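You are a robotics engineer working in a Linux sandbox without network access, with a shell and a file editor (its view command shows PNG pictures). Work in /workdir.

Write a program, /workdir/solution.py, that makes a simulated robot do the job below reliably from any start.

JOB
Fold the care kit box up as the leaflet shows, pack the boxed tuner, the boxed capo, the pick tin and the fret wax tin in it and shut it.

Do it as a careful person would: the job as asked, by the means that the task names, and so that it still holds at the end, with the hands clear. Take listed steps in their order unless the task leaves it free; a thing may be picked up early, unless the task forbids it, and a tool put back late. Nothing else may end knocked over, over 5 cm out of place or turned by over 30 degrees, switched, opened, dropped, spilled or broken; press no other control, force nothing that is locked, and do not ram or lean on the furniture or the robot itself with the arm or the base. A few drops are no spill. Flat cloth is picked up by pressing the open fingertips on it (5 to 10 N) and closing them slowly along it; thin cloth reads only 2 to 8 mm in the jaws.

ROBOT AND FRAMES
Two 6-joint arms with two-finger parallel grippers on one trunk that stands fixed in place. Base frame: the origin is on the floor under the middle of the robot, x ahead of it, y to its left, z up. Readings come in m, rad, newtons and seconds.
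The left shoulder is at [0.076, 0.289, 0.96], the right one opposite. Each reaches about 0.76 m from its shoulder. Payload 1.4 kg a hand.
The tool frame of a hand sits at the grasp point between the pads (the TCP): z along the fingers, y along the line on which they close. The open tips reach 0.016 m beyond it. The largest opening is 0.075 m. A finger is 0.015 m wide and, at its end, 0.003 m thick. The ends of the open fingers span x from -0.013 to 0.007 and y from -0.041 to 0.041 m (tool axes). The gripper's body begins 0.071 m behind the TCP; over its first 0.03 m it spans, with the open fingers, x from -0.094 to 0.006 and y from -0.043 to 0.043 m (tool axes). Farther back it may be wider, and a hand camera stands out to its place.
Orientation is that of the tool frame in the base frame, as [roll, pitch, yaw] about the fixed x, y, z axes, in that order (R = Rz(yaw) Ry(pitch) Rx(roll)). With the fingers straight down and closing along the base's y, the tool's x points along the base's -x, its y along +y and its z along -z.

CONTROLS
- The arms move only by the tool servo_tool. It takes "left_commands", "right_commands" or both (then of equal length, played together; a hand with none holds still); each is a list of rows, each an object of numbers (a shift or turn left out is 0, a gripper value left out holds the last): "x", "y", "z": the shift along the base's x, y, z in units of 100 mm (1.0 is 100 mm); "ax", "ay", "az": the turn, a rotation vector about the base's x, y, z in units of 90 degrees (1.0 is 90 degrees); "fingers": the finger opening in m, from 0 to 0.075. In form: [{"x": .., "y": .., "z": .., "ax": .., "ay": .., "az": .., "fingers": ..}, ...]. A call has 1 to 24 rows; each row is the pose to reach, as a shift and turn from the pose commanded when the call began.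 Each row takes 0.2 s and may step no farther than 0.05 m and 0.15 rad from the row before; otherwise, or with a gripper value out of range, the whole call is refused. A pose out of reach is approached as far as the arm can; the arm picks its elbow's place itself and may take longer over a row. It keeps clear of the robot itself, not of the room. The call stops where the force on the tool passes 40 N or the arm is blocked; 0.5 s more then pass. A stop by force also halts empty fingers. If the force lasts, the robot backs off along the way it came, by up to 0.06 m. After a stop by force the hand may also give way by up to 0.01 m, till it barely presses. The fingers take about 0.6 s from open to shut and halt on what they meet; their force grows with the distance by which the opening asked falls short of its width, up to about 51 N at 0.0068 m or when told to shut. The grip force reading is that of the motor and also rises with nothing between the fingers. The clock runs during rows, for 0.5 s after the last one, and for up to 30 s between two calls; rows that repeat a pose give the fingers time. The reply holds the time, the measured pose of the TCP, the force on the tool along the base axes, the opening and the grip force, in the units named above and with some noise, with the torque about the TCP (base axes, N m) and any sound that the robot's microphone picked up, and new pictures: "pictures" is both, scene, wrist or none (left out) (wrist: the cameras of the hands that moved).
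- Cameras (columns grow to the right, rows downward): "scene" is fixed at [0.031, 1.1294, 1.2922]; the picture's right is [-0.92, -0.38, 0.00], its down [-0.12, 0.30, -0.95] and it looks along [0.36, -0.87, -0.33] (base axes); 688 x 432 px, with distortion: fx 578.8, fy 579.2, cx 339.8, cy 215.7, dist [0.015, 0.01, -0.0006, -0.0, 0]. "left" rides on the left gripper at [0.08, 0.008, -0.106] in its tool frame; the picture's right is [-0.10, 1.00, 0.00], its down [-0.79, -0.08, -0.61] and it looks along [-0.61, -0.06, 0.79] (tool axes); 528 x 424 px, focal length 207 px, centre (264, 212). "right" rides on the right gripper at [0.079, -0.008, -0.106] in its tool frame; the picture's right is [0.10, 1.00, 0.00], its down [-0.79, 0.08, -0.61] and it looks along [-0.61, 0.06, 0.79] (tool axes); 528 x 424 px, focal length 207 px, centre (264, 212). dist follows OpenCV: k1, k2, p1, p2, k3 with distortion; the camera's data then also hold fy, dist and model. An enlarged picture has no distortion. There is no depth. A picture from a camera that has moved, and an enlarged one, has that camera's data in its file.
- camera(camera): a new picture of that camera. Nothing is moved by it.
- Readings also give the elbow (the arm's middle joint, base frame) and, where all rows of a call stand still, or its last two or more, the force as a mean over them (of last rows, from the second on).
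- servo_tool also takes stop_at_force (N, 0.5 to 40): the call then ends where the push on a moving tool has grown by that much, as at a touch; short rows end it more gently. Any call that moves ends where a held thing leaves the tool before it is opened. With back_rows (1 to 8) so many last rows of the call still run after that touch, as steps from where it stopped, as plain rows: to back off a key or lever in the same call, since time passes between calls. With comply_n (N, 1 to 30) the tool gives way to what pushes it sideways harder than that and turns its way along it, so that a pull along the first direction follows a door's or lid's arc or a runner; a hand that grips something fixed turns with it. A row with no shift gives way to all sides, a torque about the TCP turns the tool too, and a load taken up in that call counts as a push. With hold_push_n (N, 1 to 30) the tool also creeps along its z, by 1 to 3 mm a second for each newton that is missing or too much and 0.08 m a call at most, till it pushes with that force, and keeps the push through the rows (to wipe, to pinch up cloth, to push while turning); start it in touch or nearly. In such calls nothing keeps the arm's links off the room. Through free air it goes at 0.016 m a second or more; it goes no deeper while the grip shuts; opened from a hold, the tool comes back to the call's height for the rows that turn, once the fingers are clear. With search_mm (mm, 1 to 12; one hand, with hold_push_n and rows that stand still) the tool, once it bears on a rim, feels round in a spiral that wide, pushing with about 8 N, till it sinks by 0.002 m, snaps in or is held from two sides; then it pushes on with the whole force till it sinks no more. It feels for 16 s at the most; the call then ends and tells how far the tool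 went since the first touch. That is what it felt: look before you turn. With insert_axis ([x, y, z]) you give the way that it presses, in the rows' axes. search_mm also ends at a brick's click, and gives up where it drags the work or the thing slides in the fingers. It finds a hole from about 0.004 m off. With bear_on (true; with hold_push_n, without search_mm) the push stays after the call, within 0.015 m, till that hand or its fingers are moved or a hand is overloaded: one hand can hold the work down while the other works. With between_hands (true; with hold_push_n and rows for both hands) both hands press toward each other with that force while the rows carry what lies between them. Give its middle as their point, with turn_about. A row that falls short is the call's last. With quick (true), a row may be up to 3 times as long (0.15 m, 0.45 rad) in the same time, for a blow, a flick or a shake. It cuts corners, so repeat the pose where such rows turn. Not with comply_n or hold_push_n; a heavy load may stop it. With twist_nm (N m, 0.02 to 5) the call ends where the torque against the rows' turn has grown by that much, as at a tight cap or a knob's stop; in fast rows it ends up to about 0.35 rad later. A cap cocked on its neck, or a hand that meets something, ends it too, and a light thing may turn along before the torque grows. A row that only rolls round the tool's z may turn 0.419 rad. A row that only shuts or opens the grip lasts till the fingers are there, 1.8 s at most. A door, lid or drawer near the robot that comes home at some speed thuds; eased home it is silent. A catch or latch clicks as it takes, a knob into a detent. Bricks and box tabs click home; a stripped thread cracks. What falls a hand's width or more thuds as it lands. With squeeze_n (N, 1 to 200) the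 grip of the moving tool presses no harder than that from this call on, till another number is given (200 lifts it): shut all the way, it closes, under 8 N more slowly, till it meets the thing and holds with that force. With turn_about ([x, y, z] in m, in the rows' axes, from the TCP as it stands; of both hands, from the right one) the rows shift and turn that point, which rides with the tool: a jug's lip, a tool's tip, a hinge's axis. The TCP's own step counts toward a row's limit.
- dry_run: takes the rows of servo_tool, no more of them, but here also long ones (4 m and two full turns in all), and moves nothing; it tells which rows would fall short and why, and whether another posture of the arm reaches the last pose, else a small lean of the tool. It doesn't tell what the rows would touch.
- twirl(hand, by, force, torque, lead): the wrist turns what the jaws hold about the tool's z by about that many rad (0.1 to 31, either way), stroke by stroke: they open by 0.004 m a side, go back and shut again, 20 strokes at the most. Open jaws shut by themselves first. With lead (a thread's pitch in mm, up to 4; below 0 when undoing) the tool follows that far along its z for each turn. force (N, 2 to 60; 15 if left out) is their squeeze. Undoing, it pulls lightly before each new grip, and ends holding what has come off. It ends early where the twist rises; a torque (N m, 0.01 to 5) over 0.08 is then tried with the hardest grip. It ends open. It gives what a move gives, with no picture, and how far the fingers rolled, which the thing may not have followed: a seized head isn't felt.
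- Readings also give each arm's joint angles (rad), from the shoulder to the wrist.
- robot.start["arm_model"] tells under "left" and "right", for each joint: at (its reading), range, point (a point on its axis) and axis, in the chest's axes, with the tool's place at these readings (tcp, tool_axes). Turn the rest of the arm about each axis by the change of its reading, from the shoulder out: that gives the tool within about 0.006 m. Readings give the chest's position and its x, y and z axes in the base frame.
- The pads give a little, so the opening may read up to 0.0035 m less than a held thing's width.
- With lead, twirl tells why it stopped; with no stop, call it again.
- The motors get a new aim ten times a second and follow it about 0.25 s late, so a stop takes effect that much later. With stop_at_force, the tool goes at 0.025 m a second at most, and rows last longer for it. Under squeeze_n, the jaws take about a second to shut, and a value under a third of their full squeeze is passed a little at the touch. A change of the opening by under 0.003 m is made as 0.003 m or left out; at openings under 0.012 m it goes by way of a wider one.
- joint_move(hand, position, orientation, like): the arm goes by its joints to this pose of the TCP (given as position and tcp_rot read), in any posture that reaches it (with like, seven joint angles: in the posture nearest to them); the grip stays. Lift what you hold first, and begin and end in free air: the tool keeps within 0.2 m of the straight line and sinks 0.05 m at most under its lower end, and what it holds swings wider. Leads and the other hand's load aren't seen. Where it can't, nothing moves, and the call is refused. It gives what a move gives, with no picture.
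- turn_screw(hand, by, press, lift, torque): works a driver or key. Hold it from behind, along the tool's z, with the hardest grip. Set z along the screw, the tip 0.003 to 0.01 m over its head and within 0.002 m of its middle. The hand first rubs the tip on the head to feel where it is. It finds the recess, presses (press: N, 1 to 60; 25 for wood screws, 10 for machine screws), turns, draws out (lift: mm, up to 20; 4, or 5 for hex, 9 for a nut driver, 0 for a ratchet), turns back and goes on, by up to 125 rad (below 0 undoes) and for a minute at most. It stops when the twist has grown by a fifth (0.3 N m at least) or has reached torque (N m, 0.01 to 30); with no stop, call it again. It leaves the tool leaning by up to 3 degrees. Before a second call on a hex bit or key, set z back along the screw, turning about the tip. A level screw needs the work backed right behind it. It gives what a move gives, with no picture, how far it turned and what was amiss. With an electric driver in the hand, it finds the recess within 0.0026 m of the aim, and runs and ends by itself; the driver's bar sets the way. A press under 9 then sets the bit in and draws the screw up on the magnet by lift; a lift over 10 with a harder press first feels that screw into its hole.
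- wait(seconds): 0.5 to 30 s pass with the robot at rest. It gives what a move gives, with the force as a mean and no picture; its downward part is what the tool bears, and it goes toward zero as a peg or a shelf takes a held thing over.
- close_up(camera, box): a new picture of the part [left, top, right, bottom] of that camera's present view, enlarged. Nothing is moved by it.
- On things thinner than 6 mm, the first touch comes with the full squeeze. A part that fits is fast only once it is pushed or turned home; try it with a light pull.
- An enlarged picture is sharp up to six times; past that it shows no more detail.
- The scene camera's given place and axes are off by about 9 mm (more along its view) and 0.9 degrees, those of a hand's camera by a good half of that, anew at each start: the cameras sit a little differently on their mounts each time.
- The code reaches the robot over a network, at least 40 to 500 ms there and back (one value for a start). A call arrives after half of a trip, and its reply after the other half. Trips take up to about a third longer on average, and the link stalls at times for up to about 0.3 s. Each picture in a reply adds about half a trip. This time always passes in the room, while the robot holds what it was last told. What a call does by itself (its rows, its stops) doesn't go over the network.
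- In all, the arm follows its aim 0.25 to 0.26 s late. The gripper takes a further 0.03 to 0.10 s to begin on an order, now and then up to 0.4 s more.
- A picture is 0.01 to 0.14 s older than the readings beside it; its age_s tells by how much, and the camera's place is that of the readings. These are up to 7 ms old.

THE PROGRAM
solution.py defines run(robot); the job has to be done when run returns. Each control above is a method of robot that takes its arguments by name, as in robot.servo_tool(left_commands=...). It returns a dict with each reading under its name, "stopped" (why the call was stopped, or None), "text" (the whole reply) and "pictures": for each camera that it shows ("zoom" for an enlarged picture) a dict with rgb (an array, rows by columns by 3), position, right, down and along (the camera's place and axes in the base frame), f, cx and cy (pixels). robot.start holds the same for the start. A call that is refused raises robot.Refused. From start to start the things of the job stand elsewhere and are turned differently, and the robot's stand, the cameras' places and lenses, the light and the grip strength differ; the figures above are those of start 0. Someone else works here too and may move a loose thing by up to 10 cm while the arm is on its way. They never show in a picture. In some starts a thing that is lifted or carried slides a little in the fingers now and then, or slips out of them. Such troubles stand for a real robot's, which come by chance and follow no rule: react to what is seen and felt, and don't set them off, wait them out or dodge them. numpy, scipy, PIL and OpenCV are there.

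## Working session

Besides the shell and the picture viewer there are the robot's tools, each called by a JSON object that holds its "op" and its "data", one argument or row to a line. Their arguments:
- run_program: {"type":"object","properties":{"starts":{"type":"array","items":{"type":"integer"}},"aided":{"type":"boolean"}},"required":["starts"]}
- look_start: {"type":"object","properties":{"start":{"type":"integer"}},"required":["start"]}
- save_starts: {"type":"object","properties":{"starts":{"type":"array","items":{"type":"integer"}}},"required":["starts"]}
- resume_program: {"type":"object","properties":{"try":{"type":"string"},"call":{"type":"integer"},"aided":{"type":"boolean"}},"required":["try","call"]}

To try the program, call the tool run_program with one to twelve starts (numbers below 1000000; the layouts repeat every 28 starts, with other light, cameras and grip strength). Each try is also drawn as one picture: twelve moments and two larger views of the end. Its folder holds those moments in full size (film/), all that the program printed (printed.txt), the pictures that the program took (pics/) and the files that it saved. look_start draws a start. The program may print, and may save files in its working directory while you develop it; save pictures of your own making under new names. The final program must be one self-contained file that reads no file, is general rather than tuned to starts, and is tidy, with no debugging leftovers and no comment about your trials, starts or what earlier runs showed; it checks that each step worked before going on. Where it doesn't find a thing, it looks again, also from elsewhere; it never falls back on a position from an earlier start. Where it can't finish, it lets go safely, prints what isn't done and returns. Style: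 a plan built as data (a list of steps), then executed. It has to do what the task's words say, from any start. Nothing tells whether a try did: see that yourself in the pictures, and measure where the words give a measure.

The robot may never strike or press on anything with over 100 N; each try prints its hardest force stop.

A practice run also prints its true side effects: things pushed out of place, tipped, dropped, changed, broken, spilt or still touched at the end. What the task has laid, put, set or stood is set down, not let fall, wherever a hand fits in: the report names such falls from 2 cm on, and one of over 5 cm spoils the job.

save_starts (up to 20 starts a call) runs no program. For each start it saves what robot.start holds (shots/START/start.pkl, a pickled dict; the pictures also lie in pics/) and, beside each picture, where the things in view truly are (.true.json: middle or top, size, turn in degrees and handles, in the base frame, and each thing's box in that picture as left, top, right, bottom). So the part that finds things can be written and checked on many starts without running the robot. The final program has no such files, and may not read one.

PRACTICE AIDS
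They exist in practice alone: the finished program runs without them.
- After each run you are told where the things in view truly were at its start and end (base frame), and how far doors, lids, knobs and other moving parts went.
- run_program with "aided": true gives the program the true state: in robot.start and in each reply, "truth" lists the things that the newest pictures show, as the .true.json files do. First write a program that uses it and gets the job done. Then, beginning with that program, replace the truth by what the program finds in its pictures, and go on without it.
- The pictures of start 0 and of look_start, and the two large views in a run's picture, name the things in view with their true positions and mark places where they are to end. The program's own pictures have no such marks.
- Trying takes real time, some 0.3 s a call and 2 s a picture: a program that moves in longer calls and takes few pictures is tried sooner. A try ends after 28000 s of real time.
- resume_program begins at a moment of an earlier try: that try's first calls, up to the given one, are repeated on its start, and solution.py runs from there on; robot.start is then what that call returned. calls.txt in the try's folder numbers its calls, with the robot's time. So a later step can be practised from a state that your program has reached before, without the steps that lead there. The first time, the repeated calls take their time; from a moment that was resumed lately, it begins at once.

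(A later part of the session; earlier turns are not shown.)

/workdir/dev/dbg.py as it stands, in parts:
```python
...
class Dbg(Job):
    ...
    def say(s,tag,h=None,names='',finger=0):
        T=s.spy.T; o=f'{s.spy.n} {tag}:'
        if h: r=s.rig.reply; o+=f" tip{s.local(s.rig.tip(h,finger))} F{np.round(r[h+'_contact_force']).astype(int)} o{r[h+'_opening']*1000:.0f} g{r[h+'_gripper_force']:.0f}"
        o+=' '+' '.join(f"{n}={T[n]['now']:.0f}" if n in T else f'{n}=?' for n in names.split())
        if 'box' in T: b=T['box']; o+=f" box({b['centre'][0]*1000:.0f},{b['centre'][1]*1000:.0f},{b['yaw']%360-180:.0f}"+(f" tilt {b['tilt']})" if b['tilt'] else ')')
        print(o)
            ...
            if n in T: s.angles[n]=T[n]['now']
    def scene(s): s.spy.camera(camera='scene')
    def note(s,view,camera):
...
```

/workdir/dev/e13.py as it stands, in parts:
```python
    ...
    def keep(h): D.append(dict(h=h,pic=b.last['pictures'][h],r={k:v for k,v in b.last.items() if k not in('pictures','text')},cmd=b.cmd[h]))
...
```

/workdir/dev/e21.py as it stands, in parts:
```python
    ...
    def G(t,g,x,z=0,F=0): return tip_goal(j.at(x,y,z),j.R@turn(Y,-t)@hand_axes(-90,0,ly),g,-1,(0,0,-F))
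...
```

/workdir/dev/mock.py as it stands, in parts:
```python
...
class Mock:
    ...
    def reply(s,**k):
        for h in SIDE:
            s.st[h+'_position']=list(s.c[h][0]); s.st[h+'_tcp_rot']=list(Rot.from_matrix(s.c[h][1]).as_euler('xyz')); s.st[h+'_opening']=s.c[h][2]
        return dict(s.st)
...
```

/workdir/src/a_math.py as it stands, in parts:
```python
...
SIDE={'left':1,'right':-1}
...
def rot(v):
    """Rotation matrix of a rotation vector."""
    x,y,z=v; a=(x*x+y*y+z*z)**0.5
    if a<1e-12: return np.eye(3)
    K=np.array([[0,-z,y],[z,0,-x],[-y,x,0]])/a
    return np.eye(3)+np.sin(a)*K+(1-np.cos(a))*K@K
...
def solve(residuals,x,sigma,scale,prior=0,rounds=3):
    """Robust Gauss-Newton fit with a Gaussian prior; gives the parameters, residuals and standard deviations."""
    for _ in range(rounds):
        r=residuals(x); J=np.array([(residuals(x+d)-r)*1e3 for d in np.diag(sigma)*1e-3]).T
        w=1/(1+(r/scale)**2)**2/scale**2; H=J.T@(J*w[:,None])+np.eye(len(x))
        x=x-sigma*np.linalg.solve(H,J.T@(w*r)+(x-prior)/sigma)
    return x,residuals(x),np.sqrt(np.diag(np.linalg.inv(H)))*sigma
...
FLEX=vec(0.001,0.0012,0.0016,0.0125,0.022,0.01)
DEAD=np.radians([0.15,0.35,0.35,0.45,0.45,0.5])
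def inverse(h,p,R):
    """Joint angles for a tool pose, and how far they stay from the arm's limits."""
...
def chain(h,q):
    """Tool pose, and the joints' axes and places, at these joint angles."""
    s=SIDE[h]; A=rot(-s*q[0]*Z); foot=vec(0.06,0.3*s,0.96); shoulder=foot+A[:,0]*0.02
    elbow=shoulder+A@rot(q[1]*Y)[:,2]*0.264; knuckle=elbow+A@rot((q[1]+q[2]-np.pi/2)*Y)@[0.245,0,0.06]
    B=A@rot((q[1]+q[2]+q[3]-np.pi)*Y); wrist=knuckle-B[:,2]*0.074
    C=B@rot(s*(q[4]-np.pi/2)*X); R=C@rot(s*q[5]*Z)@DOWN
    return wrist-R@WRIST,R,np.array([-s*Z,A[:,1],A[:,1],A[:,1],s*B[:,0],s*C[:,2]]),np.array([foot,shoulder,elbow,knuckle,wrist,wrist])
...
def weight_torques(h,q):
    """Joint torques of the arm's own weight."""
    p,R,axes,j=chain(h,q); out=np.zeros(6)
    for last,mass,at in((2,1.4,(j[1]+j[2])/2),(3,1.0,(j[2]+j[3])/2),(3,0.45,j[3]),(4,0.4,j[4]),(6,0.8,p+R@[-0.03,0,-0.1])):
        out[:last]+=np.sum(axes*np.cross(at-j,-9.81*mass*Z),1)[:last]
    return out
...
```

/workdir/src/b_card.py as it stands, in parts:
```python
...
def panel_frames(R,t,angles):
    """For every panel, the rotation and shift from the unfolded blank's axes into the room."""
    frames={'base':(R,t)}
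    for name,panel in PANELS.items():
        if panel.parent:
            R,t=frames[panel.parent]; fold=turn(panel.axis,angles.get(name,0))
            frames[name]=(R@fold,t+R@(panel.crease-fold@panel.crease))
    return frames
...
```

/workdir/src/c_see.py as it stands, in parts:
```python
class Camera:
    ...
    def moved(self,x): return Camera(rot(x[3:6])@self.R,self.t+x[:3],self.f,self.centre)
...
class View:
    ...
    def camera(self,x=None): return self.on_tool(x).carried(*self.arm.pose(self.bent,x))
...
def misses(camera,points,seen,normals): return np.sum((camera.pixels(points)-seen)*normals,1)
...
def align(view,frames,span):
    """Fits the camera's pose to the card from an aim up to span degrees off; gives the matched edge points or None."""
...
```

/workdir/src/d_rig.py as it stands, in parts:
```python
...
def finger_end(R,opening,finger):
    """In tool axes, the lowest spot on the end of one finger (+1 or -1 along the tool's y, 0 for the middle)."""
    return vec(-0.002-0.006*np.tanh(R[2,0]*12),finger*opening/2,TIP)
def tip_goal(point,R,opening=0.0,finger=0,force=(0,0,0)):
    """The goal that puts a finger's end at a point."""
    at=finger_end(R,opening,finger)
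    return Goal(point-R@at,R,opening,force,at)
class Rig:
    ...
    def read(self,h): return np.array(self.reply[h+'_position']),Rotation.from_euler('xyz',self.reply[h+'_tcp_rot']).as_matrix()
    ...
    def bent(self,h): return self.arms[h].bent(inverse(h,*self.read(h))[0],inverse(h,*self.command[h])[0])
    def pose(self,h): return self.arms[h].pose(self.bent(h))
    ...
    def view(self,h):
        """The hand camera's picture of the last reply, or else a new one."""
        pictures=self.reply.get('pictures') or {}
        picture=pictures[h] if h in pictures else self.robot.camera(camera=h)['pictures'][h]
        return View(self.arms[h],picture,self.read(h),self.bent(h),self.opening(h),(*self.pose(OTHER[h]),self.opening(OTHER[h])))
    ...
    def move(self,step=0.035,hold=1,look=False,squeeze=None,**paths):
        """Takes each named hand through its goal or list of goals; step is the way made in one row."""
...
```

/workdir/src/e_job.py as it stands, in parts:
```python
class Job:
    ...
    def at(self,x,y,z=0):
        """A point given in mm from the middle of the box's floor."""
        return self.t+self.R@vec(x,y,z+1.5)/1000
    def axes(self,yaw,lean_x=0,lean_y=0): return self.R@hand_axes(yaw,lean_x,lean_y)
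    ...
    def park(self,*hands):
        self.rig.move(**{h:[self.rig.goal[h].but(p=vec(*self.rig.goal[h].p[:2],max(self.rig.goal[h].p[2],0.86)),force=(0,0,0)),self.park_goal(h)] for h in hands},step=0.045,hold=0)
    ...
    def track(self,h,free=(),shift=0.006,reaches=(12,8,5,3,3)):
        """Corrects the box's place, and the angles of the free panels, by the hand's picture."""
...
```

```bash
cd /workdir; python3 - <<'E'
s=open('dev/dbg.py').read()
s=s.replace("    def scene(s):","""    def keep(s,h,tag=''):
        pickle.dump(dict(h=h,tag=tag,reply={k:v for k,v in s.rig.reply.items()},command=s.rig.command,x={k:a.x for k,a in s.rig.arms.items()},R=s.R,t=s.t,angles=dict(s.angles),goal=vars(s.rig.goal[h])),open(f'keep_{s.spy.n:03d}.pkl','wb'))
    def scene(s):""")
open('dev/dbg.py','w').write(s)
E
cat > dev/e22.py <<'E'
def run(robot):
    j=Dbg(robot); rig=j.rig
    for h,s in SIDE.items():
        for x,y,yaw,lx,ly in((0,20,0,0,0),(-60,30,-90,0,0),(40,30,-90,-25,15),(-60,0,-90,15,25),(0,30,-30,-10,35)):
            R=j.axes(s*yaw,lx,s*ly); G=lambda z,F=(0,0,0):tip_goal(j.at(x,s*y,z),R,0,0,F)
            rig.move(**{h:G(40)},look=True); j.track(h); rig.move(**{h:G(6)},hold=2,look=True); j.keep(h,'free')
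            for F in((0,0,-3),(0,0,-9),(0,0,-15),(2,0,-15),(0,2,-15),(0,0,-6)):
                rig.move(**{h:G(0,F)},step=0.008,hold=2,look=True); j.keep(h); j.say(f'{F}',h)
            rig.move(**{h:G(40)})
        j.park(h)
E
./mk e22 024 cal
```

```text
resume 024_start10 call 15
```

{"op": "resume_program", "data": {
  "try": "024_start10",
  "call": 15,
  "aided": true
}}

```text
start 10: the program ran to its end; ended at 171 s after 92 calls; force stops 0; side effects: none; picture: runs/026_start10/film.png
truly, at the start (base frame, m): care kit box middle [0.423, 0.015, 0.754], turned -178.0 degrees; boxed tuner middle [0.451, 0.339, 0.764], turned 111.0 degrees; care kit box inside top [0.423, 0.014, 0.756], turned -178.0 degrees; boxed capo middle [0.307, 0.292, 0.762], turned -53.0 degrees; pick tin middle [0.38, -0.401, 0.761], turned 11.0 degrees; fret wax tin middle [0.298, -0.387, 0.762], turned -26.0 degrees; care kit box right front ear middle [0.309, 0.114, 0.754], turned to -0.0 degrees (shut 90.0, open 0.0); care kit box right lid wing middle [0.329, -0.187, 0.754], turned to 0.0 degrees (shut 90.0, open 0.0); care kit box lid middle [0.429, -0.181, 0.754], turned to 0.0 degrees (shut 90.0, open 0.0); care kit box right back ear middle [0.316, -0.088, 0.754], turned to 0.0 degrees (shut 90.0, open 0.0); care kit box wall top middle [0.419, 0.143, 0.754], turned to -0.0 degrees (shut 90.0, open 0.0); care kit box inner wall middle [0.418, 0.17, 0.754], turned to 0.0 degrees (shut 90.0, open 0.0); care kit box front wall middle [0.42, 0.116, 0.754], turned to -0.0 degrees (shut 90.0, open 0.0); care kit box back wall middle [0.426, -0.085, 0.754], turned to -0.0 degrees (shut 90.0, open 0.0); care kit box lid flap middle [0.432, -0.272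, 0.754], turned to 0.0 degrees (shut 90.0, open 0.0); care kit box right side middle [0.313, 0.012, 0.754], turned to 0.0 degrees (shut 90.0, open 0.0)
truly, at the end (base frame, m): care kit box middle [0.425, 0.015, 0.754], turned -178.0 degrees; boxed tuner middle [0.451, 0.339, 0.764], turned 111.0 degrees; care kit box inside top [0.425, 0.014, 0.756], turned -178.0 degrees; boxed capo middle [0.307, 0.292, 0.762], turned -53.0 degrees; pick tin middle [0.38, -0.401, 0.761], turned 11.0 degrees; fret wax tin middle [0.298, -0.387, 0.762], turned -26.0 degrees; care kit box lid flap middle [0.434, -0.272, 0.754], turned to 0.0 degrees (shut 90.0, open 0.0); care kit box right lid wing middle [0.331, -0.187, 0.754], turned to 0.0 degrees (shut 90.0, open 0.0); care kit box inner wall middle [0.419, 0.171, 0.755], turned to -0.0 degrees (shut 90.0, open 0.0); care kit box lid middle [0.431, -0.181, 0.754], turned to -0.0 degrees (shut 90.0, open 0.0); care kit box wall top middle [0.42, 0.144, 0.755], turned to -0.0 degrees (shut 90.0, open 0.0); care kit box right front ear middle [0.311, 0.114, 0.755], turned to 0.0 degrees (shut 90.0, open 0.0); care kit box left lid wing middle [0.531, -0.18, 0.754], turned to 0.0 degrees (shut 90.0, open 0.0); care kit box front wall middle [0.421, 0.116, 0.755], turned to 0.0 degrees (shut 90.0, open 0.0); care kit box right back ear middle [0.317, -0.088, 0.755], turned to 0.1 degrees (shut 90.0, open 0.0); care kit box left front ear middle [0.532, 0.122, 0.755], turned to 0.0 degrees (shut 90.0, open 0.0)
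truly, parts that move: care kit box right front ear turns from 90 (shut) to 0 (open) degrees: -0 at the start, -0 to -0 on the way, 0 at the end; care kit box right lid wing turns from 90 (shut) to 0 (open) degrees: 0 at the start, 0 to 0 on the way, 0 at the end; care kit box lid turns from 90 (shut) to 0 (open) degrees: 0 at the start, -0.1 to 0 on the way, -0 at the end; care kit box right back ear turns from 90 (shut) to 0 (open) degrees: 0 at the start, 0 to 0.1 on the way, 0.1 at the end; care kit box wall top turns from 90 (shut) to 0 (open) degrees: -0 at the start, -0 to -0 on the way, -0 at the end; care kit box inner wall turns from 90 (shut) to 0 (open) degrees: 0 at the start, 0 to 0 on the way, -0 at the end; care kit box front wall turns from 90 (shut) to 0 (open) degrees: -0 at the start, -0 to -0 on the way, 0 at the end; care kit box back wall turns from 90 (shut) to 0 (open) degrees: -0 at the start, -0 to 0.1 on the way, 0 at the end
-0.9] F[-4  3 14] o0 g45  box(424,15,2)
56 (0, 0, -15): tip[-7.8 26.4 -0.1] F[-1  5 23] o0 g44  box(424,15,2)
57 (2, 0, -15): tip[-9.3 26.9  0.4] F[-4  4 22] o0 g44  box(424,15,2)
58 (0, 2, -15): tip[-8.5 24.9  0.8] F[-3  4 24] o0 g44  box(424,15,2)
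59 (0, 0, -6): tip[-7.3 29.  -1. ] F[ 2  3 11] o0 g45  box(424,15,2)
64 (0, 0, -3): tip[ -1.2 -20.3  -0.7] F[-2 -2  2] o0 g42  box(424,15,2)
65 (0, 0, -9): tip[ -1.8 -20.5  -2.4] F[ 1  0 13] o0 g43  box(424,15,2)
66 (0, 0, -15): tip[ -2.4 -20.   -2.5] F[ 0  0 23] o0 g42  box(424,15,2)
67 (2, 0, -15): tip[ -3.3 -21.   -1.9] F[ 0  0 22] o0 g43  box(424,15,2)
68 (0, 2, -15): tip[ -3.9 -20.1  -2.7] F[ 3  2 23] o0 g43  box(424,15,2)
69 (0, 0, -6): tip[ -1.7 -19.9  -2.2] F[-5 -4  7] o0 g43  box(424,15,2)
73 (0, 0, -3): tip[-63.4 -31.7  -0.6] F[-2 -2  5] o0 g43  box(424,15,2)
74 (0, 0, -9): tip[-63.1 -32.1  -1.6] F[ 1  2 16] o0 g43  box(424,15,2)
75 (0, 0, -15): tip[-63.9 -33.7  -2.3] F[-2  1 25] o0 g43  box(424,15,2)
76 (2, 0, -15): tip[-64.4 -33.3  -2. ] F[-2  1 24] o0 g42  box(424,15,2)
77 (0, 2, -15): tip[-63.1 -33.3  -0.9] F[ 0  0 24] o0 g43  box(424,15,2)
78 (0, 0, -6): tip[-62.7 -31.8  -1.2] F[ 0  2 11] o0 g42  box(424,15,2)
82 (0, 0, -3): tip[ 34.1 -31.7  -1. ] F[-2  0 10] o0 g43  box(424,15,2)
83 (0, 0, -9): tip[ 34.7 -31.   -1.4] F[-6  0 21] o0 g42  box(424,15,2)
84 (0, 0, -15): tip[ 35.7 -31.7  -3.9] F[-8 -2 26] o0 g43  box(424,15,2)
85 (2, 0, -15): tip[ 35.1 -32.1  -4.8] F[-10  -1  28] o0 g42  box(424,15,2)
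86 (0, 2, -15): tip[ 37.6 -32.9  -3. ] F[-8 -4 28] o0 g43  box(424,15,2)
87 (0, 0, -6): tip[ 35.4 -31.9  -1.4] F[-6  0 16] o0 g42  box(424,15,2)
91 (0, 0, -3): tip[-61.6  -3.6   0.3] F[1 1 6] o0 g43  box(425,15,2)
92 (0, 0, -9): tip[-63.9  -1.7   0.1] F[ 2  0 16] o0 g43  box(425,15,2)
93 (0, 0, -15): tip[-66.6  -1.5  -0.3] F[ 2 -2 26] o0 g43  box(424,15,2)
94 (2, 0, -15): tip[-66.9  -1.2   0.7] F[ 0 -2 26] o0 g42  box(424,15,2)
95 (0, 2, -15): tip[-66.7  -2.2  -0.4] F[ 4 -3 24] o0 g42  box(424,15,2)
96 (0, 0, -6): tip[-63.9  -2.3   0.3] F[ 4  0 13] o0 g43  box(424,15,2)
100 (0, 0, -3): tip[ -4.4 -30.8  -0.3] F[-1 -2  9] o0 g43  box(424,15,2)
101 (0, 0, -9): tip[ -7.  -27.7   0.3] F[-3 -4 17] o0 g42  box(424,15,2)
102 (0, 0, -15): tip[ -7.7 -24.5   1.8] F[ 0 -5 25] o0 g43  box(424,15,2)
103 (2, 0, -15): tip[ -9.4 -24.9   1.8] F[-1 -5 25] o0 g43  box(424,15,2)
104 (0, 2, -15): tip[ -7.9 -25.    1.1] F[-2 -7 27] o0 g43  box(424,16,2)
105 (0, 0, -6): tip[ -6.8 -27.6   0.2] F[-2 -4 11] o0 g43  box(425,16,2)
```

```bash
cd /workdir; cat > dev/off.py <<'E'
import pickle,glob,sys,time
for f in sorted(glob.glob('/workdir/src/*.py')): exec(open(f).read())
exec(open('/workdir/dev/dbg.py').read())
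class Fake:
    class Refused(Exception): pass
    def __init__(s,reply): s.start=reply
def load(f):
    d=pickle.load(open(f,'rb')); j=Job(Fake(d['reply'])); j.rig.command=d['command']; j.R,j.t,j.angles=d['R'],d['t'],d['angles']
    for h in SIDE: j.rig.arms[h].x=d['x'][h]
    return j,d
E
cat > /tmp/k2.py <<'E'
exec(open('/workdir/dev/off.py').read())
E=[];T=[];V=[]
for f in sorted(glob.glob('runs/026*/keep_*.pkl')):
    j,d=load(f); h=d['h']; rig=j.rig; r=d['reply']; q=inverse(h,*rig.read(h))[0]; e=q-inverse(h,*rig.command[h])[0]
    p,R,ax,jt=chain(h,q); tau=np.sum(ax*np.cross(p-jt,r[h+'_contact_force']),1)+ax@r[h+'_torque']; E.append(e);T.append(tau)
    v=rig.view(h); v.bent=q+FLEX*weight_torques(h,q); m=align(v,panel_frames(j.R,j.t,{}),3)
    if m: V.append((v,v.bent.copy(),e,tau,m,j,d))
E=np.array(E);T=np.array(T)
for i in range(6):
    print(i,'K',(T[:,i]@T[:,i]/(T[:,i]@E[:,i])).round(1),(T[:,i]@E[:,i]/(E[:,i]@E[:,i])).round(1),'e deg',np.degrees([E[:,i].min(),E[:,i].max()]).round(1),'corr',np.corrcoef(E[:,i],T[:,i])[0,1].round(2))
print(len(V))
grp=np.cumsum([d['tag']=='free' for *_,d in V])-1
def res(x):
    out=[]
    for g,(v,b,e,tau,m,j,d) in zip(grp,V):
        v.bent=b+x[:6]*(e-np.clip(e,-DEAD,DEAD)); y=x[6+3*g:9+3*g]
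        out.append(misses(v.camera(),m[0]@(rot(y[2]*Z)@j.R).T+j.t+[y[0],y[1],0],m[1],m[2]))
    return np.concatenate(out)
x=np.zeros(6+3*(grp.max()+1))
for sc in(10,3): x,r,sd=solve(res,x,np.r_[[0.5]*6,[0.003,0.003,0.02]*(grp.max()+1)],sc)
print('flex per servo error',x[:6],np.median(abs(r)))
for v,b,e,tau,m,j,d in V[::3]:
    p,R=v.arm.pose(v.bent); c=v.camera(); y,r,_=solve(lambda y:misses(c.moved(y),m[0]@j.R.T+j.t,m[1],m[2]),np.zeros(6),np.r_[[0.005]*3,[0.02]*3],1)
    tip=p+R@finger_end(R,0,0); print(d['reply'][d['h']+'_contact_force'][2],round((tip[2]-0.756)*1000,1),round((tip+y[:3]+np.cross(y[3:],tip-c.t))[2]*1000-756,1),end=' | ')
E
python3 /tmp/k2.py
```

```text
0 K 373.8 247.9 e deg [-0.5  0.5] corr 0.82
1 K 352.8 341.3 e deg [-2.   0.2] corr 0.94
2 K 470.8 302.1 e deg [-1.4  0.8] corr 0.58
3 K 31.2 16.8 e deg [-4.6  2.8] corr 0.73
4 K 14.3 13.5 e deg [-6.9  4.2] corr 0.97
5 K 15.5 12.5 e deg [-0.9  2. ] corr 0.89
70
flex per servo error [0.2833 0.4555 0.2428 0.1758 0.0493 0.2268] 0.8878182159458277
1.6 7.9 8.9 | 23.0 -0.9 -0.9 | 7.7 -2.3 -0.8 | 13.9 -1.6 -1.5 | 22.3 -1.5 -1.7 | 8.7 -0.8 0.7 | 26.6 -0.4 0.0 | 1.5 9.2 8.7 | 25.1 0.1 -0.1 | 11.7 -0.5 -0.2 | 14.1 -0.2 0.8 | 23.5 -0.4 0.4 | 1.7 -0.4 -0.4 | 21.9 0.7 -1.4 | 1.9 8.6 6.4 | 24.8 -0.2 -1.9 | 11.0 -0.1 -1.5 | 20.9 1.1 -0.6 | 28.0 -1.5 -1.0 | 6.4 1.3 -0.8 | 25.5 1.9 -0.8 | 2.2 8.3 8.1 | 24.7 1.8 0.4 | 10.6 0.1 0.6 | 
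```

```bash
cd /workdir; ls; ls src dev; wc -l src/*.py; cat src/a_math.py src/b_card.py
```

```text
cal.pkl
dev
log.jsonl
mk
mont.py
pics
runs
shots
show.py
solution.py
src
start0
dev:
cal1.py
cal2.py
cal3.py
dbg.py
e1.py
e10.py
e11.py
e12.py
e13.py
e2.py
e20.py
e21.py
e22.py
e3.py
e4.py
e5.py
e6.py
e7.py
e8.py
e9.py
geo.py
kin.py
lib0.py
lib1.py
mock.py
off.py
vis0.py

src:
a_math.py
b_card.py
c_see.py
d_rig.py
e_job.py
   85 src/a_math.py
   42 src/b_card.py
  144 src/c_see.py
   94 src/d_rig.py
   40 src/e_job.py
  405 total
"""Folds the care kit box, packs the four goods in it and shuts it."""
import cv2
import numpy as np
from scipy.spatial.transform import Rotation
SIDE={'left':1,'right':-1}
OTHER={'left':'right','right':'left'}
X,Y,Z=np.eye(3)
DOWN=np.diag([-1.,1.,-1.])
BOARD_Z=0.753
HALF=0.0015
TIP=0.016
OPEN=0.075
class Trouble(Exception):
    """A step could not be done."""
def vec(*a): return np.array(a,float)
def unit(v): return v/np.linalg.norm(v)
def rot(v):
    """Rotation matrix of a rotation vector."""
    x,y,z=v; a=(x*x+y*y+z*z)**0.5
    if a<1e-12: return np.eye(3)
    K=np.array([[0,-z,y],[z,0,-x],[-y,x,0]])/a
    return np.eye(3)+np.sin(a)*K+(1-np.cos(a))*K@K
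def turn(axis,degrees): return rot(np.asarray(axis)*np.radians(degrees))
def rotvec(R): return Rotation.from_matrix(R).as_rotvec()
def hand_axes(yaw,lean_x=0,lean_y=0):
    """Fingers down, yawed about the vertical, the wrist leaning so many degrees toward +x and +y."""
    return rot(np.radians([-lean_y,lean_x,0]))@turn(Z,yaw)@DOWN
def solve(residuals,x,sigma,scale,prior=0,rounds=3):
    """Robust Gauss-Newton fit with a Gaussian prior; gives the parameters, residuals and standard deviations."""
    for _ in range(rounds):
        r=residuals(x); J=np.array([(residuals(x+d)-r)*1e3 for d in np.diag(sigma)*1e-3]).T
        w=1/(1+(r/scale)**2)**2/scale**2; H=J.T@(J*w[:,None])+np.eye(len(x))
        x=x-sigma*np.linalg.solve(H,J.T@(w*r)+(x-prior)/sigma)
    return x,residuals(x),np.sqrt(np.diag(np.linalg.inv(H)))*sigma
JOINT_LOW=vec(-2.583,-1.535,0.035,-1.535,0.035,-2.059)
JOINT_HIGH=vec(3.019,2.059,3.054,1.535,3.106,2.059)
WRIST=vec(-0.044,0,-0.1663)
STIFF=vec(220,220,200,28,20,20)
FLEX=vec(0.001,0.0012,0.0016,0.0125,0.022,0.01)
DEAD=np.radians([0.15,0.35,0.35,0.45,0.45,0.5])
def inverse(h,p,R):
    """Joint angles for a tool pose, and how far they stay from the arm's limits."""
    s=SIDE[h]; W=p+R@WRIST-vec(0.06,0.3*s,0.96); a=np.arctan2(W[1],W[0]); M=rot(-a*Z)@R@DOWN
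    tilt=-np.arcsin(np.clip(M[1,2],-1,1)); pitch=np.arctan2(M[0,2],M[2,2]); roll=np.arctan2(M[1,0],M[1,1])
    u=np.hypot(W[0],W[1])-0.02+0.074*np.sin(pitch); v=W[2]+0.074*np.cos(pitch)
    upper,fore=0.264,np.hypot(0.245,0.06); d=np.hypot(u,v)
    bend=np.arccos(np.clip((d*d-upper**2-fore**2)/(2*upper*fore),-1,1))
    shoulder=np.arctan2(u,v)-np.arctan2(fore*np.sin(bend),upper+fore*np.cos(bend)); elbow=bend+np.arctan2(0.06,0.245)
    q=vec(-s*a,shoulder,elbow,pitch-shoulder-elbow+np.pi,np.pi/2+s*tilt,s*roll)
    return q,min(np.min(q-JOINT_LOW),np.min(JOINT_HIGH-q),(upper+fore-d)*10)
def chain(h,q):
    """Tool pose, and the joints' axes and places, at these joint angles."""
    s=SIDE[h]; A=rot(-s*q[0]*Z); foot=vec(0.06,0.3*s,0.96); shoulder=foot+A[:,0]*0.02
    elbow=shoulder+A@rot(q[1]*Y)[:,2]*0.264; knuckle=elbow+A@rot((q[1]+q[2]-np.pi/2)*Y)@[0.245,0,0.06]
    B=A@rot((q[1]+q[2]+q[3]-np.pi)*Y); wrist=knuckle-B[:,2]*0.074
    C=B@rot(s*(q[4]-np.pi/2)*X); R=C@rot(s*q[5]*Z)@DOWN
    return wrist-R@WRIST,R,np.array([-s*Z,A[:,1],A[:,1],A[:,1],s*B[:,0],s*C[:,2]]),np.array([foot,shoulder,elbow,knuckle,wrist,wrist])
def torques(h,q,force,at):
    """Joint torques of a force at a point given in tool axes."""
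    p,R,axes,joints=chain(h,q)
    return np.sum(axes*np.cross(p+R@at-joints,force),1)
def weight_torques(h,q):
    """Joint torques of the arm's own weight."""
    p,R,axes,j=chain(h,q); out=np.zeros(6)
    for last,mass,at in((2,1.4,(j[1]+j[2])/2),(3,1.0,(j[2]+j[3])/2),(3,0.45,j[3]),(4,0.4,j[4]),(6,0.8,p+R@[-0.03,0,-0.1])):
        out[:last]+=np.sum(axes*np.cross(at-j,-9.81*mass*Z),1)[:last]
    return out
class Arm:
    """How an arm's true pose differs from its readings: joint offsets, a shift, and its camera's mount and lens."""
    SIGMA=np.r_[0.01,0.012,0.012,0.05,0.03,0.045,0.014,0.005,0.005,[0.004]*3,[0.007]*3,0.005]
    PRIOR=np.r_[0,-0.017,0,0.02,0,0,0.008,np.zeros(8),0.004]
    def __init__(self,h): self.h=h; self.x=self.PRIOR.copy()
    def bent(self,q,command):
        """Joint angles with the give under the arm's weight and under the load that the servo error tells."""
        e=q-command
        return q+FLEX*(weight_torques(self.h,q)+STIFF*(e-np.clip(e,-2*DEAD,2*DEAD)))
    def pose(self,bent,x=None):
        x=self.x if x is None else x
        p,R=chain(self.h,bent+x[:6])[:2]
        return p+x[6:9],R
    def aim(self,p,R,force,at):
        """Joint readings at which the tool truly stands at p, R, and the commands for it to exert the force there."""
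        q,margin=inverse(self.h,p-self.x[6:9],R); load=torques(self.h,q,force,at)
        q=q-self.x[:6]-FLEX*(weight_torques(self.h,q)-load)
        return q,q+load/STIFF,margin
def both_sides(points): return list(points)+[(-x,y) for x,y in reversed(points)]
class Panel:
    """A flat part of the blank; its outline is in the axes of the unfolded blank."""
    def __init__(self,parent,crease,outward,outline):
        self.parent=parent; self.outline=np.c_[np.array(outline)/1000,np.zeros(len(outline))]
        self.crease=vec(*crease,0)/1000; self.outward=vec(*outward,0); self.axis=np.cross(self.outward,Z)
        points,normals=[],[]
        for a,b in zip(self.outline,np.roll(self.outline,-1,0)):
            n=int(np.linalg.norm(b-a)/0.005)
            points+=[a+(b-a)*(i+0.5)/n for i in range(n)]; normals+=[unit(np.cross(b-a,Z))]*n
        self.points,self.normals=np.array(points),np.array(normals)
def make_panels():
    """The blank in mm: x across it, y toward the front wall, origin in the middle of the base."""
    P={'base':Panel(None,(0,0),(0,1),both_sides([(86.5,-76.6),(86.5,76.5)])),
       'W':Panel('base',(0,76.5),(0,1),both_sides([(86.8,76.5),(86.8,124.6)])),
       'T':Panel('W',(0,124.6),(0,1),both_sides([(83,124.6),(83,131.6)])),
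       'I':Panel('T',(0,131.6),(0,1),both_sides([(81.7,131.6),(81.7,177),(64,177),(62,180),(31,180),(29,177)])),
       'B':Panel('base',(0,-76.6),(0,-1),both_sides([(86.5,-124.6),(86.5,-76.6)])),
       'L':Panel('B',(0,-124.6),(0,-1),both_sides([(83,-268),(83,-124.6)])),
       'LF':Panel('L',(0,-267.8),(0,-1),both_sides([(65.5,-307.8),(77.5,-267.8)]))}
    wing=[(82,-261.5),(122,-246),(122,-174.5),(113.6,-158.3),(106.3,-146.3),(98,-137.7),(90,-132.7),(82,-131.3)]
    for n,s in(('F',1),('N',-1)):
        def mirrored(points,s=s): return [(s*x,y) for x,y in points][::s]
        P[n]=Panel('base',(s*86.5,0),(s,0),mirrored([(86.5,-73.6),(134.4,-73.6),(134.4,73.6),(86.5,73.6)]))
        P[n+'F']=Panel(n,(0,73.2),(0,1),mirrored([(89.5,73.2),(132.5,73.2),(132.5,113.5),(122,133.1),(89.5,133.1)]))
        P[n+'B']=Panel(n,(0,-73.2),(0,-1),mirrored([(89.5,-129.3),(122.5,-129.3),(132.5,-109),(132.5,-73.2),(89.5,-73.2)]))
        P[n+'W']=Panel('L',(s*82,0),(s,0),mirrored(wing))
    return P
PANELS=make_panels()
def panel_frames(R,t,angles):
    """For every panel, the rotation and shift from the unfolded blank's axes into the room."""
    frames={'base':(R,t)}
    for name,panel in PANELS.items():
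        if panel.parent:
            R,t=frames[panel.parent]; fold=turn(panel.axis,angles.get(name,0))
            frames[name]=(R@fold,t+R@(panel.crease-fold@panel.crease))
    return frames
def placed(frames,names,points):
    out=np.empty_like(points)
    for name in set(names):
        k=names==name; out[k]=points[k]@frames[name][0].T+frames[name][1]
    return out
```

```bash
cd /workdir; cat src/c_see.py
```

```text
class Camera:
    def __init__(self,R,t,f,centre): self.R,self.t,self.f,self.centre=R,t,f,centre
    def moved(self,x): return Camera(rot(x[3:6])@self.R,self.t+x[:3],self.f,self.centre)
    def carried(self,p,R): return Camera(R@self.R,p+R@self.t,self.f,self.centre)
    def local(self,points): return (points-self.t)@self.R
    def pixels(self,points):
        q=self.local(points)
        return q[...,:2]/np.maximum(q[...,2:],1e-3)*self.f+self.centre
    def on_level(self,uv,z):
        """Where the rays through these pixels meet the level z."""
        uv=(np.asarray(uv,float)-self.centre)/self.f; d=np.concatenate([uv,np.ones_like(uv[...,:1])],-1)@self.R.T
        return self.t+d*(z-self.t[2])/np.minimum(d[...,2:],-1e-3)
    def fill(self,image,polygon,value):
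        """Draws a flat polygon, cut off just before the lens."""
        q=self.local(polygon); near=0.02; kept=[]
        for a,b in zip(q,np.roll(q,-1,0)):
            if a[2]>=near: kept.append(a)
            if (a[2]>=near)!=(b[2]>=near): kept.append(a+(b-a)*(near-a[2])/(b[2]-a[2]))
        if len(kept)>2:
            q=np.array(kept)
            cv2.fillPoly(image,[np.round((q[:,:2]/q[:,2:]*self.f+self.centre)*8).astype(np.int32)],value,shift=3)
    def fill_hull(self,image,points):
        points=points[self.local(points)[:,2]>0.01]
        if len(points)>2: cv2.fillConvexPoly(image,cv2.convexHull(np.round(np.clip(self.pixels(points),-4000,4000)).astype(np.int32)),1)
def corners(xs,ys,zs): return np.array([[x,y,z] for x in xs for y in ys for z in zs])
def hand_solids(opening):
    """Convex solids, in tool axes, that together cover a gripper."""
    sections=[(0,-0.011,0.003),(0.028,-0.033,0.008),(0.055,-0.06,0.018),(0.072,-0.093,0.022)]
    solids=[corners((-0.093,0.005),(-0.045,0.045),(-0.058,-0.088)),corners((-0.075,-0.013),(-0.03,0.03),(-0.088,-0.2))]
    for s in(1,-1):
        rings=[corners((back,0.005),(s*opening/2,s*(opening/2+thick)),[TIP-up]) for up,back,thick in sections]
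        solids+=[np.r_[rings[0],rings[1]],np.concatenate(rings[1:])]
    return solids
def sample(image,uv):
    uv=uv.astype(np.float32)
    return cv2.remap(image,uv[...,0],uv[...,1],cv2.INTER_LINEAR,borderMode=cv2.BORDER_REPLICATE)
def find_edges(feature,hidden,uv,normals,reach):
    """The pixels along the normals at which the feature falls most, and the sizes of these falls."""
    steps=np.arange(-reach-2,reach+3); grid=uv[:,None]+steps[None,:,None]*normals[:,None]
    profile=sample(feature,grid); fall=(profile[:,:-2]-profile[:,2:])*(sample(hidden,grid)[:,1:-1]==0)
    k=np.argmax(fall[:,1:-1]*(1-0.4*(steps[2:-2]/reach)**2),1)+1; i=np.arange(len(k))
    a,b,c=fall[i,k-1],fall[i,k],fall[i,k+1]
    offset=steps[k+1]+np.clip(0.5*(a-c)/np.minimum(a-2*b+c,-1e-6),-1,1)
    return uv+offset[:,None]*normals,b
class View:
    """A hand camera's picture with the arm's state at that moment."""
    def __init__(self,arm,picture,read,bent,opening,other):
        self.arm,self.bent,self.opening,self.other=arm,bent,opening,other
        self.rgb=np.asarray(picture['rgb']); self.shape=self.rgb.shape[:2]; p,R=read
        axes=np.array([picture['right'],picture['down'],picture['along']]).T
        self.mount=Camera(R.T@axes,R.T@(picture['position']-p),picture['f'],vec(picture['cx'],picture['cy'])-0.5)
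        self.smooth=cv2.GaussianBlur(self.rgb.astype(np.float32),(0,0),0.7)
        self.warmth=np.log((self.smooth[...,0]+15)/(self.smooth[...,2]+15))
        self.light=np.log(self.smooth.sum(2)+60)
    def on_tool(self,x=None):
        x=self.arm.x if x is None else x
        camera=self.mount.moved(x[9:15]); camera.f*=1+x[15]
        return camera
    def camera(self,x=None): return self.on_tool(x).carried(*self.arm.pose(self.bent,x))
    def hidden(self,grow=4):
        """Mask of what the two hands cover."""
        own=np.zeros(self.shape,np.uint8); far=own.copy(); p,R,opening=self.other
        for solid in hand_solids(self.opening): self.on_tool().fill_hull(own,solid)
        for solid in hand_solids(opening)+[corners((-0.02,0.1),(-0.02,0.02),(-0.1,-0.13))]: self.camera().fill_hull(far,p+solid@R.T)
        return cv2.dilate(own,None,iterations=grow)|cv2.dilate(far,None,iterations=grow+4)
    def finger_edges(self):
        """Points on the outlines of the open fingers' ends: in tool axes, where they show, and their normals."""
        camera=self.on_tool(); up=np.arange(0.002,0.026,0.002); n=len(up); half=self.opening/2; found=[]
        shifts=np.stack(np.meshgrid(*[np.arange(-26,27)]*2),-1).reshape(-1,1,2)
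        for s in(1,-1):
            outer=np.c_[np.full(n,0.005),s*(half+0.0032+0.18*up),TIP-up]; inner=np.c_[-0.01-0.7*up,np.full(n,s*(half+0.0011)),TIP-up]
            points=np.r_[outer,inner,[[0.005,s*(half+0.0012),TIP]]]; uv=camera.pixels(points)
            a,b=unit(uv[n-1]-uv[0]),unit(uv[2*n-1]-uv[n])
            normals=np.array([[s*a[1],-s*a[0]]]*n+[[-s*b[1],s*b[0]]]*n+[[0,-1]])
            score=np.clip(sample(self.light,uv+shifts+2*normals)-sample(self.light,uv+shifts-2*normals),-0.5,0.5)
            uv=uv+shifts[np.argmax(score.mean(1)+0.15*score[:,-1])]
            seen,size=find_edges(-self.light,np.zeros(self.shape,np.uint8),uv,normals,3); ok=size>0.15
            found.append((points[ok],seen[ok],normals[ok]))
        return [np.concatenate(part) for part in zip(*found)]
def card_outline(camera,frames,hidden):
    """Points of the card's edges that show against the background: panel names, unfolded points, pixel normals."""
    card=np.zeros(hidden.shape,np.uint8); size=np.array(hidden.shape[::-1]); names,points,normals=[],[],[]
    for name,(R,t) in frames.items(): camera.fill(card,PANELS[name].outline@R.T+t,1)
    for name,(R,t) in frames.items():
        panel=PANELS[name]; flat=panel.points+Z*HALF*np.sign((camera.t-t)@R[:,2]); room=flat@R.T+t; uv=camera.pixels(room)
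        along=camera.pixels(room+np.cross(Z,panel.normals)@R.T*0.001)-uv; n=along[:,::-1]*[1,-1]
        n*=np.sign(np.sum(n*(camera.pixels(room+panel.normals@R.T*0.001)-uv),1))[:,None]/(np.linalg.norm(n,axis=1)[:,None]+1e-9)
        def at(image,d,uv=uv,n=n): return image[tuple(np.clip(np.round(uv+d*n).astype(int),0,size-1).T[::-1])]
        ok=(camera.local(room)[:,2]>0.04)&(uv>5).all(1)&(uv<size-6).all(1)
        ok&=(at(card,3)==0)&(at(card,6)==0)&(at(card,-3)==1)&(at(hidden,0)==0)
        names+=[name]*ok.sum(); points.append(flat[ok]); normals.append(n[ok])
    return np.array(names),np.concatenate(points),np.concatenate(normals)
def match_outline(view,camera,frames,hidden,reach):
    """The card's outline points with the picture's edges nearest to them, and how many were sought."""
    names,points,normals=card_outline(camera,frames,hidden)
    if not len(names): return names,points,normals,normals,0
    seen,size=find_edges(view.warmth,hidden,camera.pixels(placed(frames,names,points)),normals,reach); ok=size>0.06
    return names[ok],points[ok],seen[ok],normals[ok],len(ok)
def misses(camera,points,seen,normals): return np.sum((camera.pixels(points)-seen)*normals,1)
def search_blank(view):
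    """Coarse place and yaw of the flat blank anywhere on the table, with a score."""
    cell=0.004; camera=view.camera(); xs,ys=np.arange(0.05,0.85,cell),np.arange(-0.75,0.75,cell)
    grid=np.stack(np.meshgrid(xs,ys,[BOARD_Z],indexing='ij'),-1)[:,:,0]; uv=camera.pixels(grid)
    known=((uv>0).all(2)&(uv<np.array(view.shape[::-1])-1).all(2)&(sample(view.hidden(14),uv)==0)).astype(np.float32)
    top=sample(view.warmth,uv)*known
    local=cv2.GaussianBlur(top,(0,0),5)/(cv2.GaussianBlur(known,(0,0),5)+1e-6)
    contrast=np.clip(top-local,-0.12,0.12)*known; best=(-1,)
    for yaw in range(-30,31,3):
        shape=np.zeros((181,181),np.uint8)
        for panel in PANELS.values():
            cv2.fillPoly(shape,[np.round((panel.outline@turn(Z,yaw).T)[:,1::-1]/cell+90).astype(np.int32)],1)
        shape=cv2.morphologyEx(shape,cv2.MORPH_CLOSE,None).astype(np.float32); kernel=shape-cv2.GaussianBlur(shape,(0,0),5)
        score=cv2.filter2D(contrast,-1,kernel/np.abs(kernel).sum(),borderType=cv2.BORDER_CONSTANT)
        i,j=np.unravel_index(np.argmax(score),score.shape)
        best=max(best,(score[i,j],xs[i],ys[j],yaw))
    return best
def align(view,frames,span):
    """Fits the camera's pose to the card from an aim up to span degrees off; gives the matched edge points or None."""
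    start=view.camera(); hidden=view.hidden(10); names,points,normals=card_outline(start,frames,hidden)
    if len(names)<25: return None
    room=placed(frames,names,points); soft=cv2.GaussianBlur(view.warmth,(0,0),2.5); steps=np.arange(-span,span+1)
    def score(x):
        uv=start.moved(x).pixels(room)[None]
        return np.clip(sample(soft,uv-5*normals)-sample(soft,uv+5*normals),-0.3,0.3).mean()
    x=max((np.r_[0,0,0,start.R@np.radians(w)] for w in corners(steps,steps,steps[::2]*0.7)),key=score)
    for reach in(14,10,7,5,3,3):
        names,points,seen,normals,sought=match_outline(view,start.moved(x),frames,hidden,reach)
        if len(names)<20: return None
        room=placed(frames,names,points)
        x,r,_=solve(lambda y:misses(start.moved(y),room,seen,normals),x,np.r_[[0.015]*3,[0.07]*3],reach/3)
    ok=np.abs(r)<1.2
    return (points[ok],seen[ok],normals[ok]) if ok.sum()>max(20,0.55*sought) else None
def calibrate(arms,shots,place):
    """Fits both arms' errors and the flat blank's place (x, y, yaw) to all the shots (view, card edges, finger edges)."""
    def residuals(x):
        R,t=turn(Z,x[34]),vec(x[32],x[33],BOARD_Z+HALF); out=[]
        for view,(points,seen,normals),fingers in shots:
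            own=x[:16] if view.arm.h=='left' else x[16:32]
            out+=[misses(view.camera(own),points@R.T+t,seen,normals)*0.4,misses(view.on_tool(own),*fingers)]
        return np.concatenate(out)
    x=np.r_[arms['left'].x,arms['right'].x,place]; prior=np.r_[Arm.PRIOR,Arm.PRIOR,place]
    for scale in(30,8,2,1): x,r,_=solve(residuals,x,np.r_[Arm.SIGMA,Arm.SIGMA,0.05,0.05,10],scale,prior,2)
    arms['left'].x,arms['right'].x=x[:16],x[16:32]
    return x[32:],float(np.median(np.abs(r)))
```

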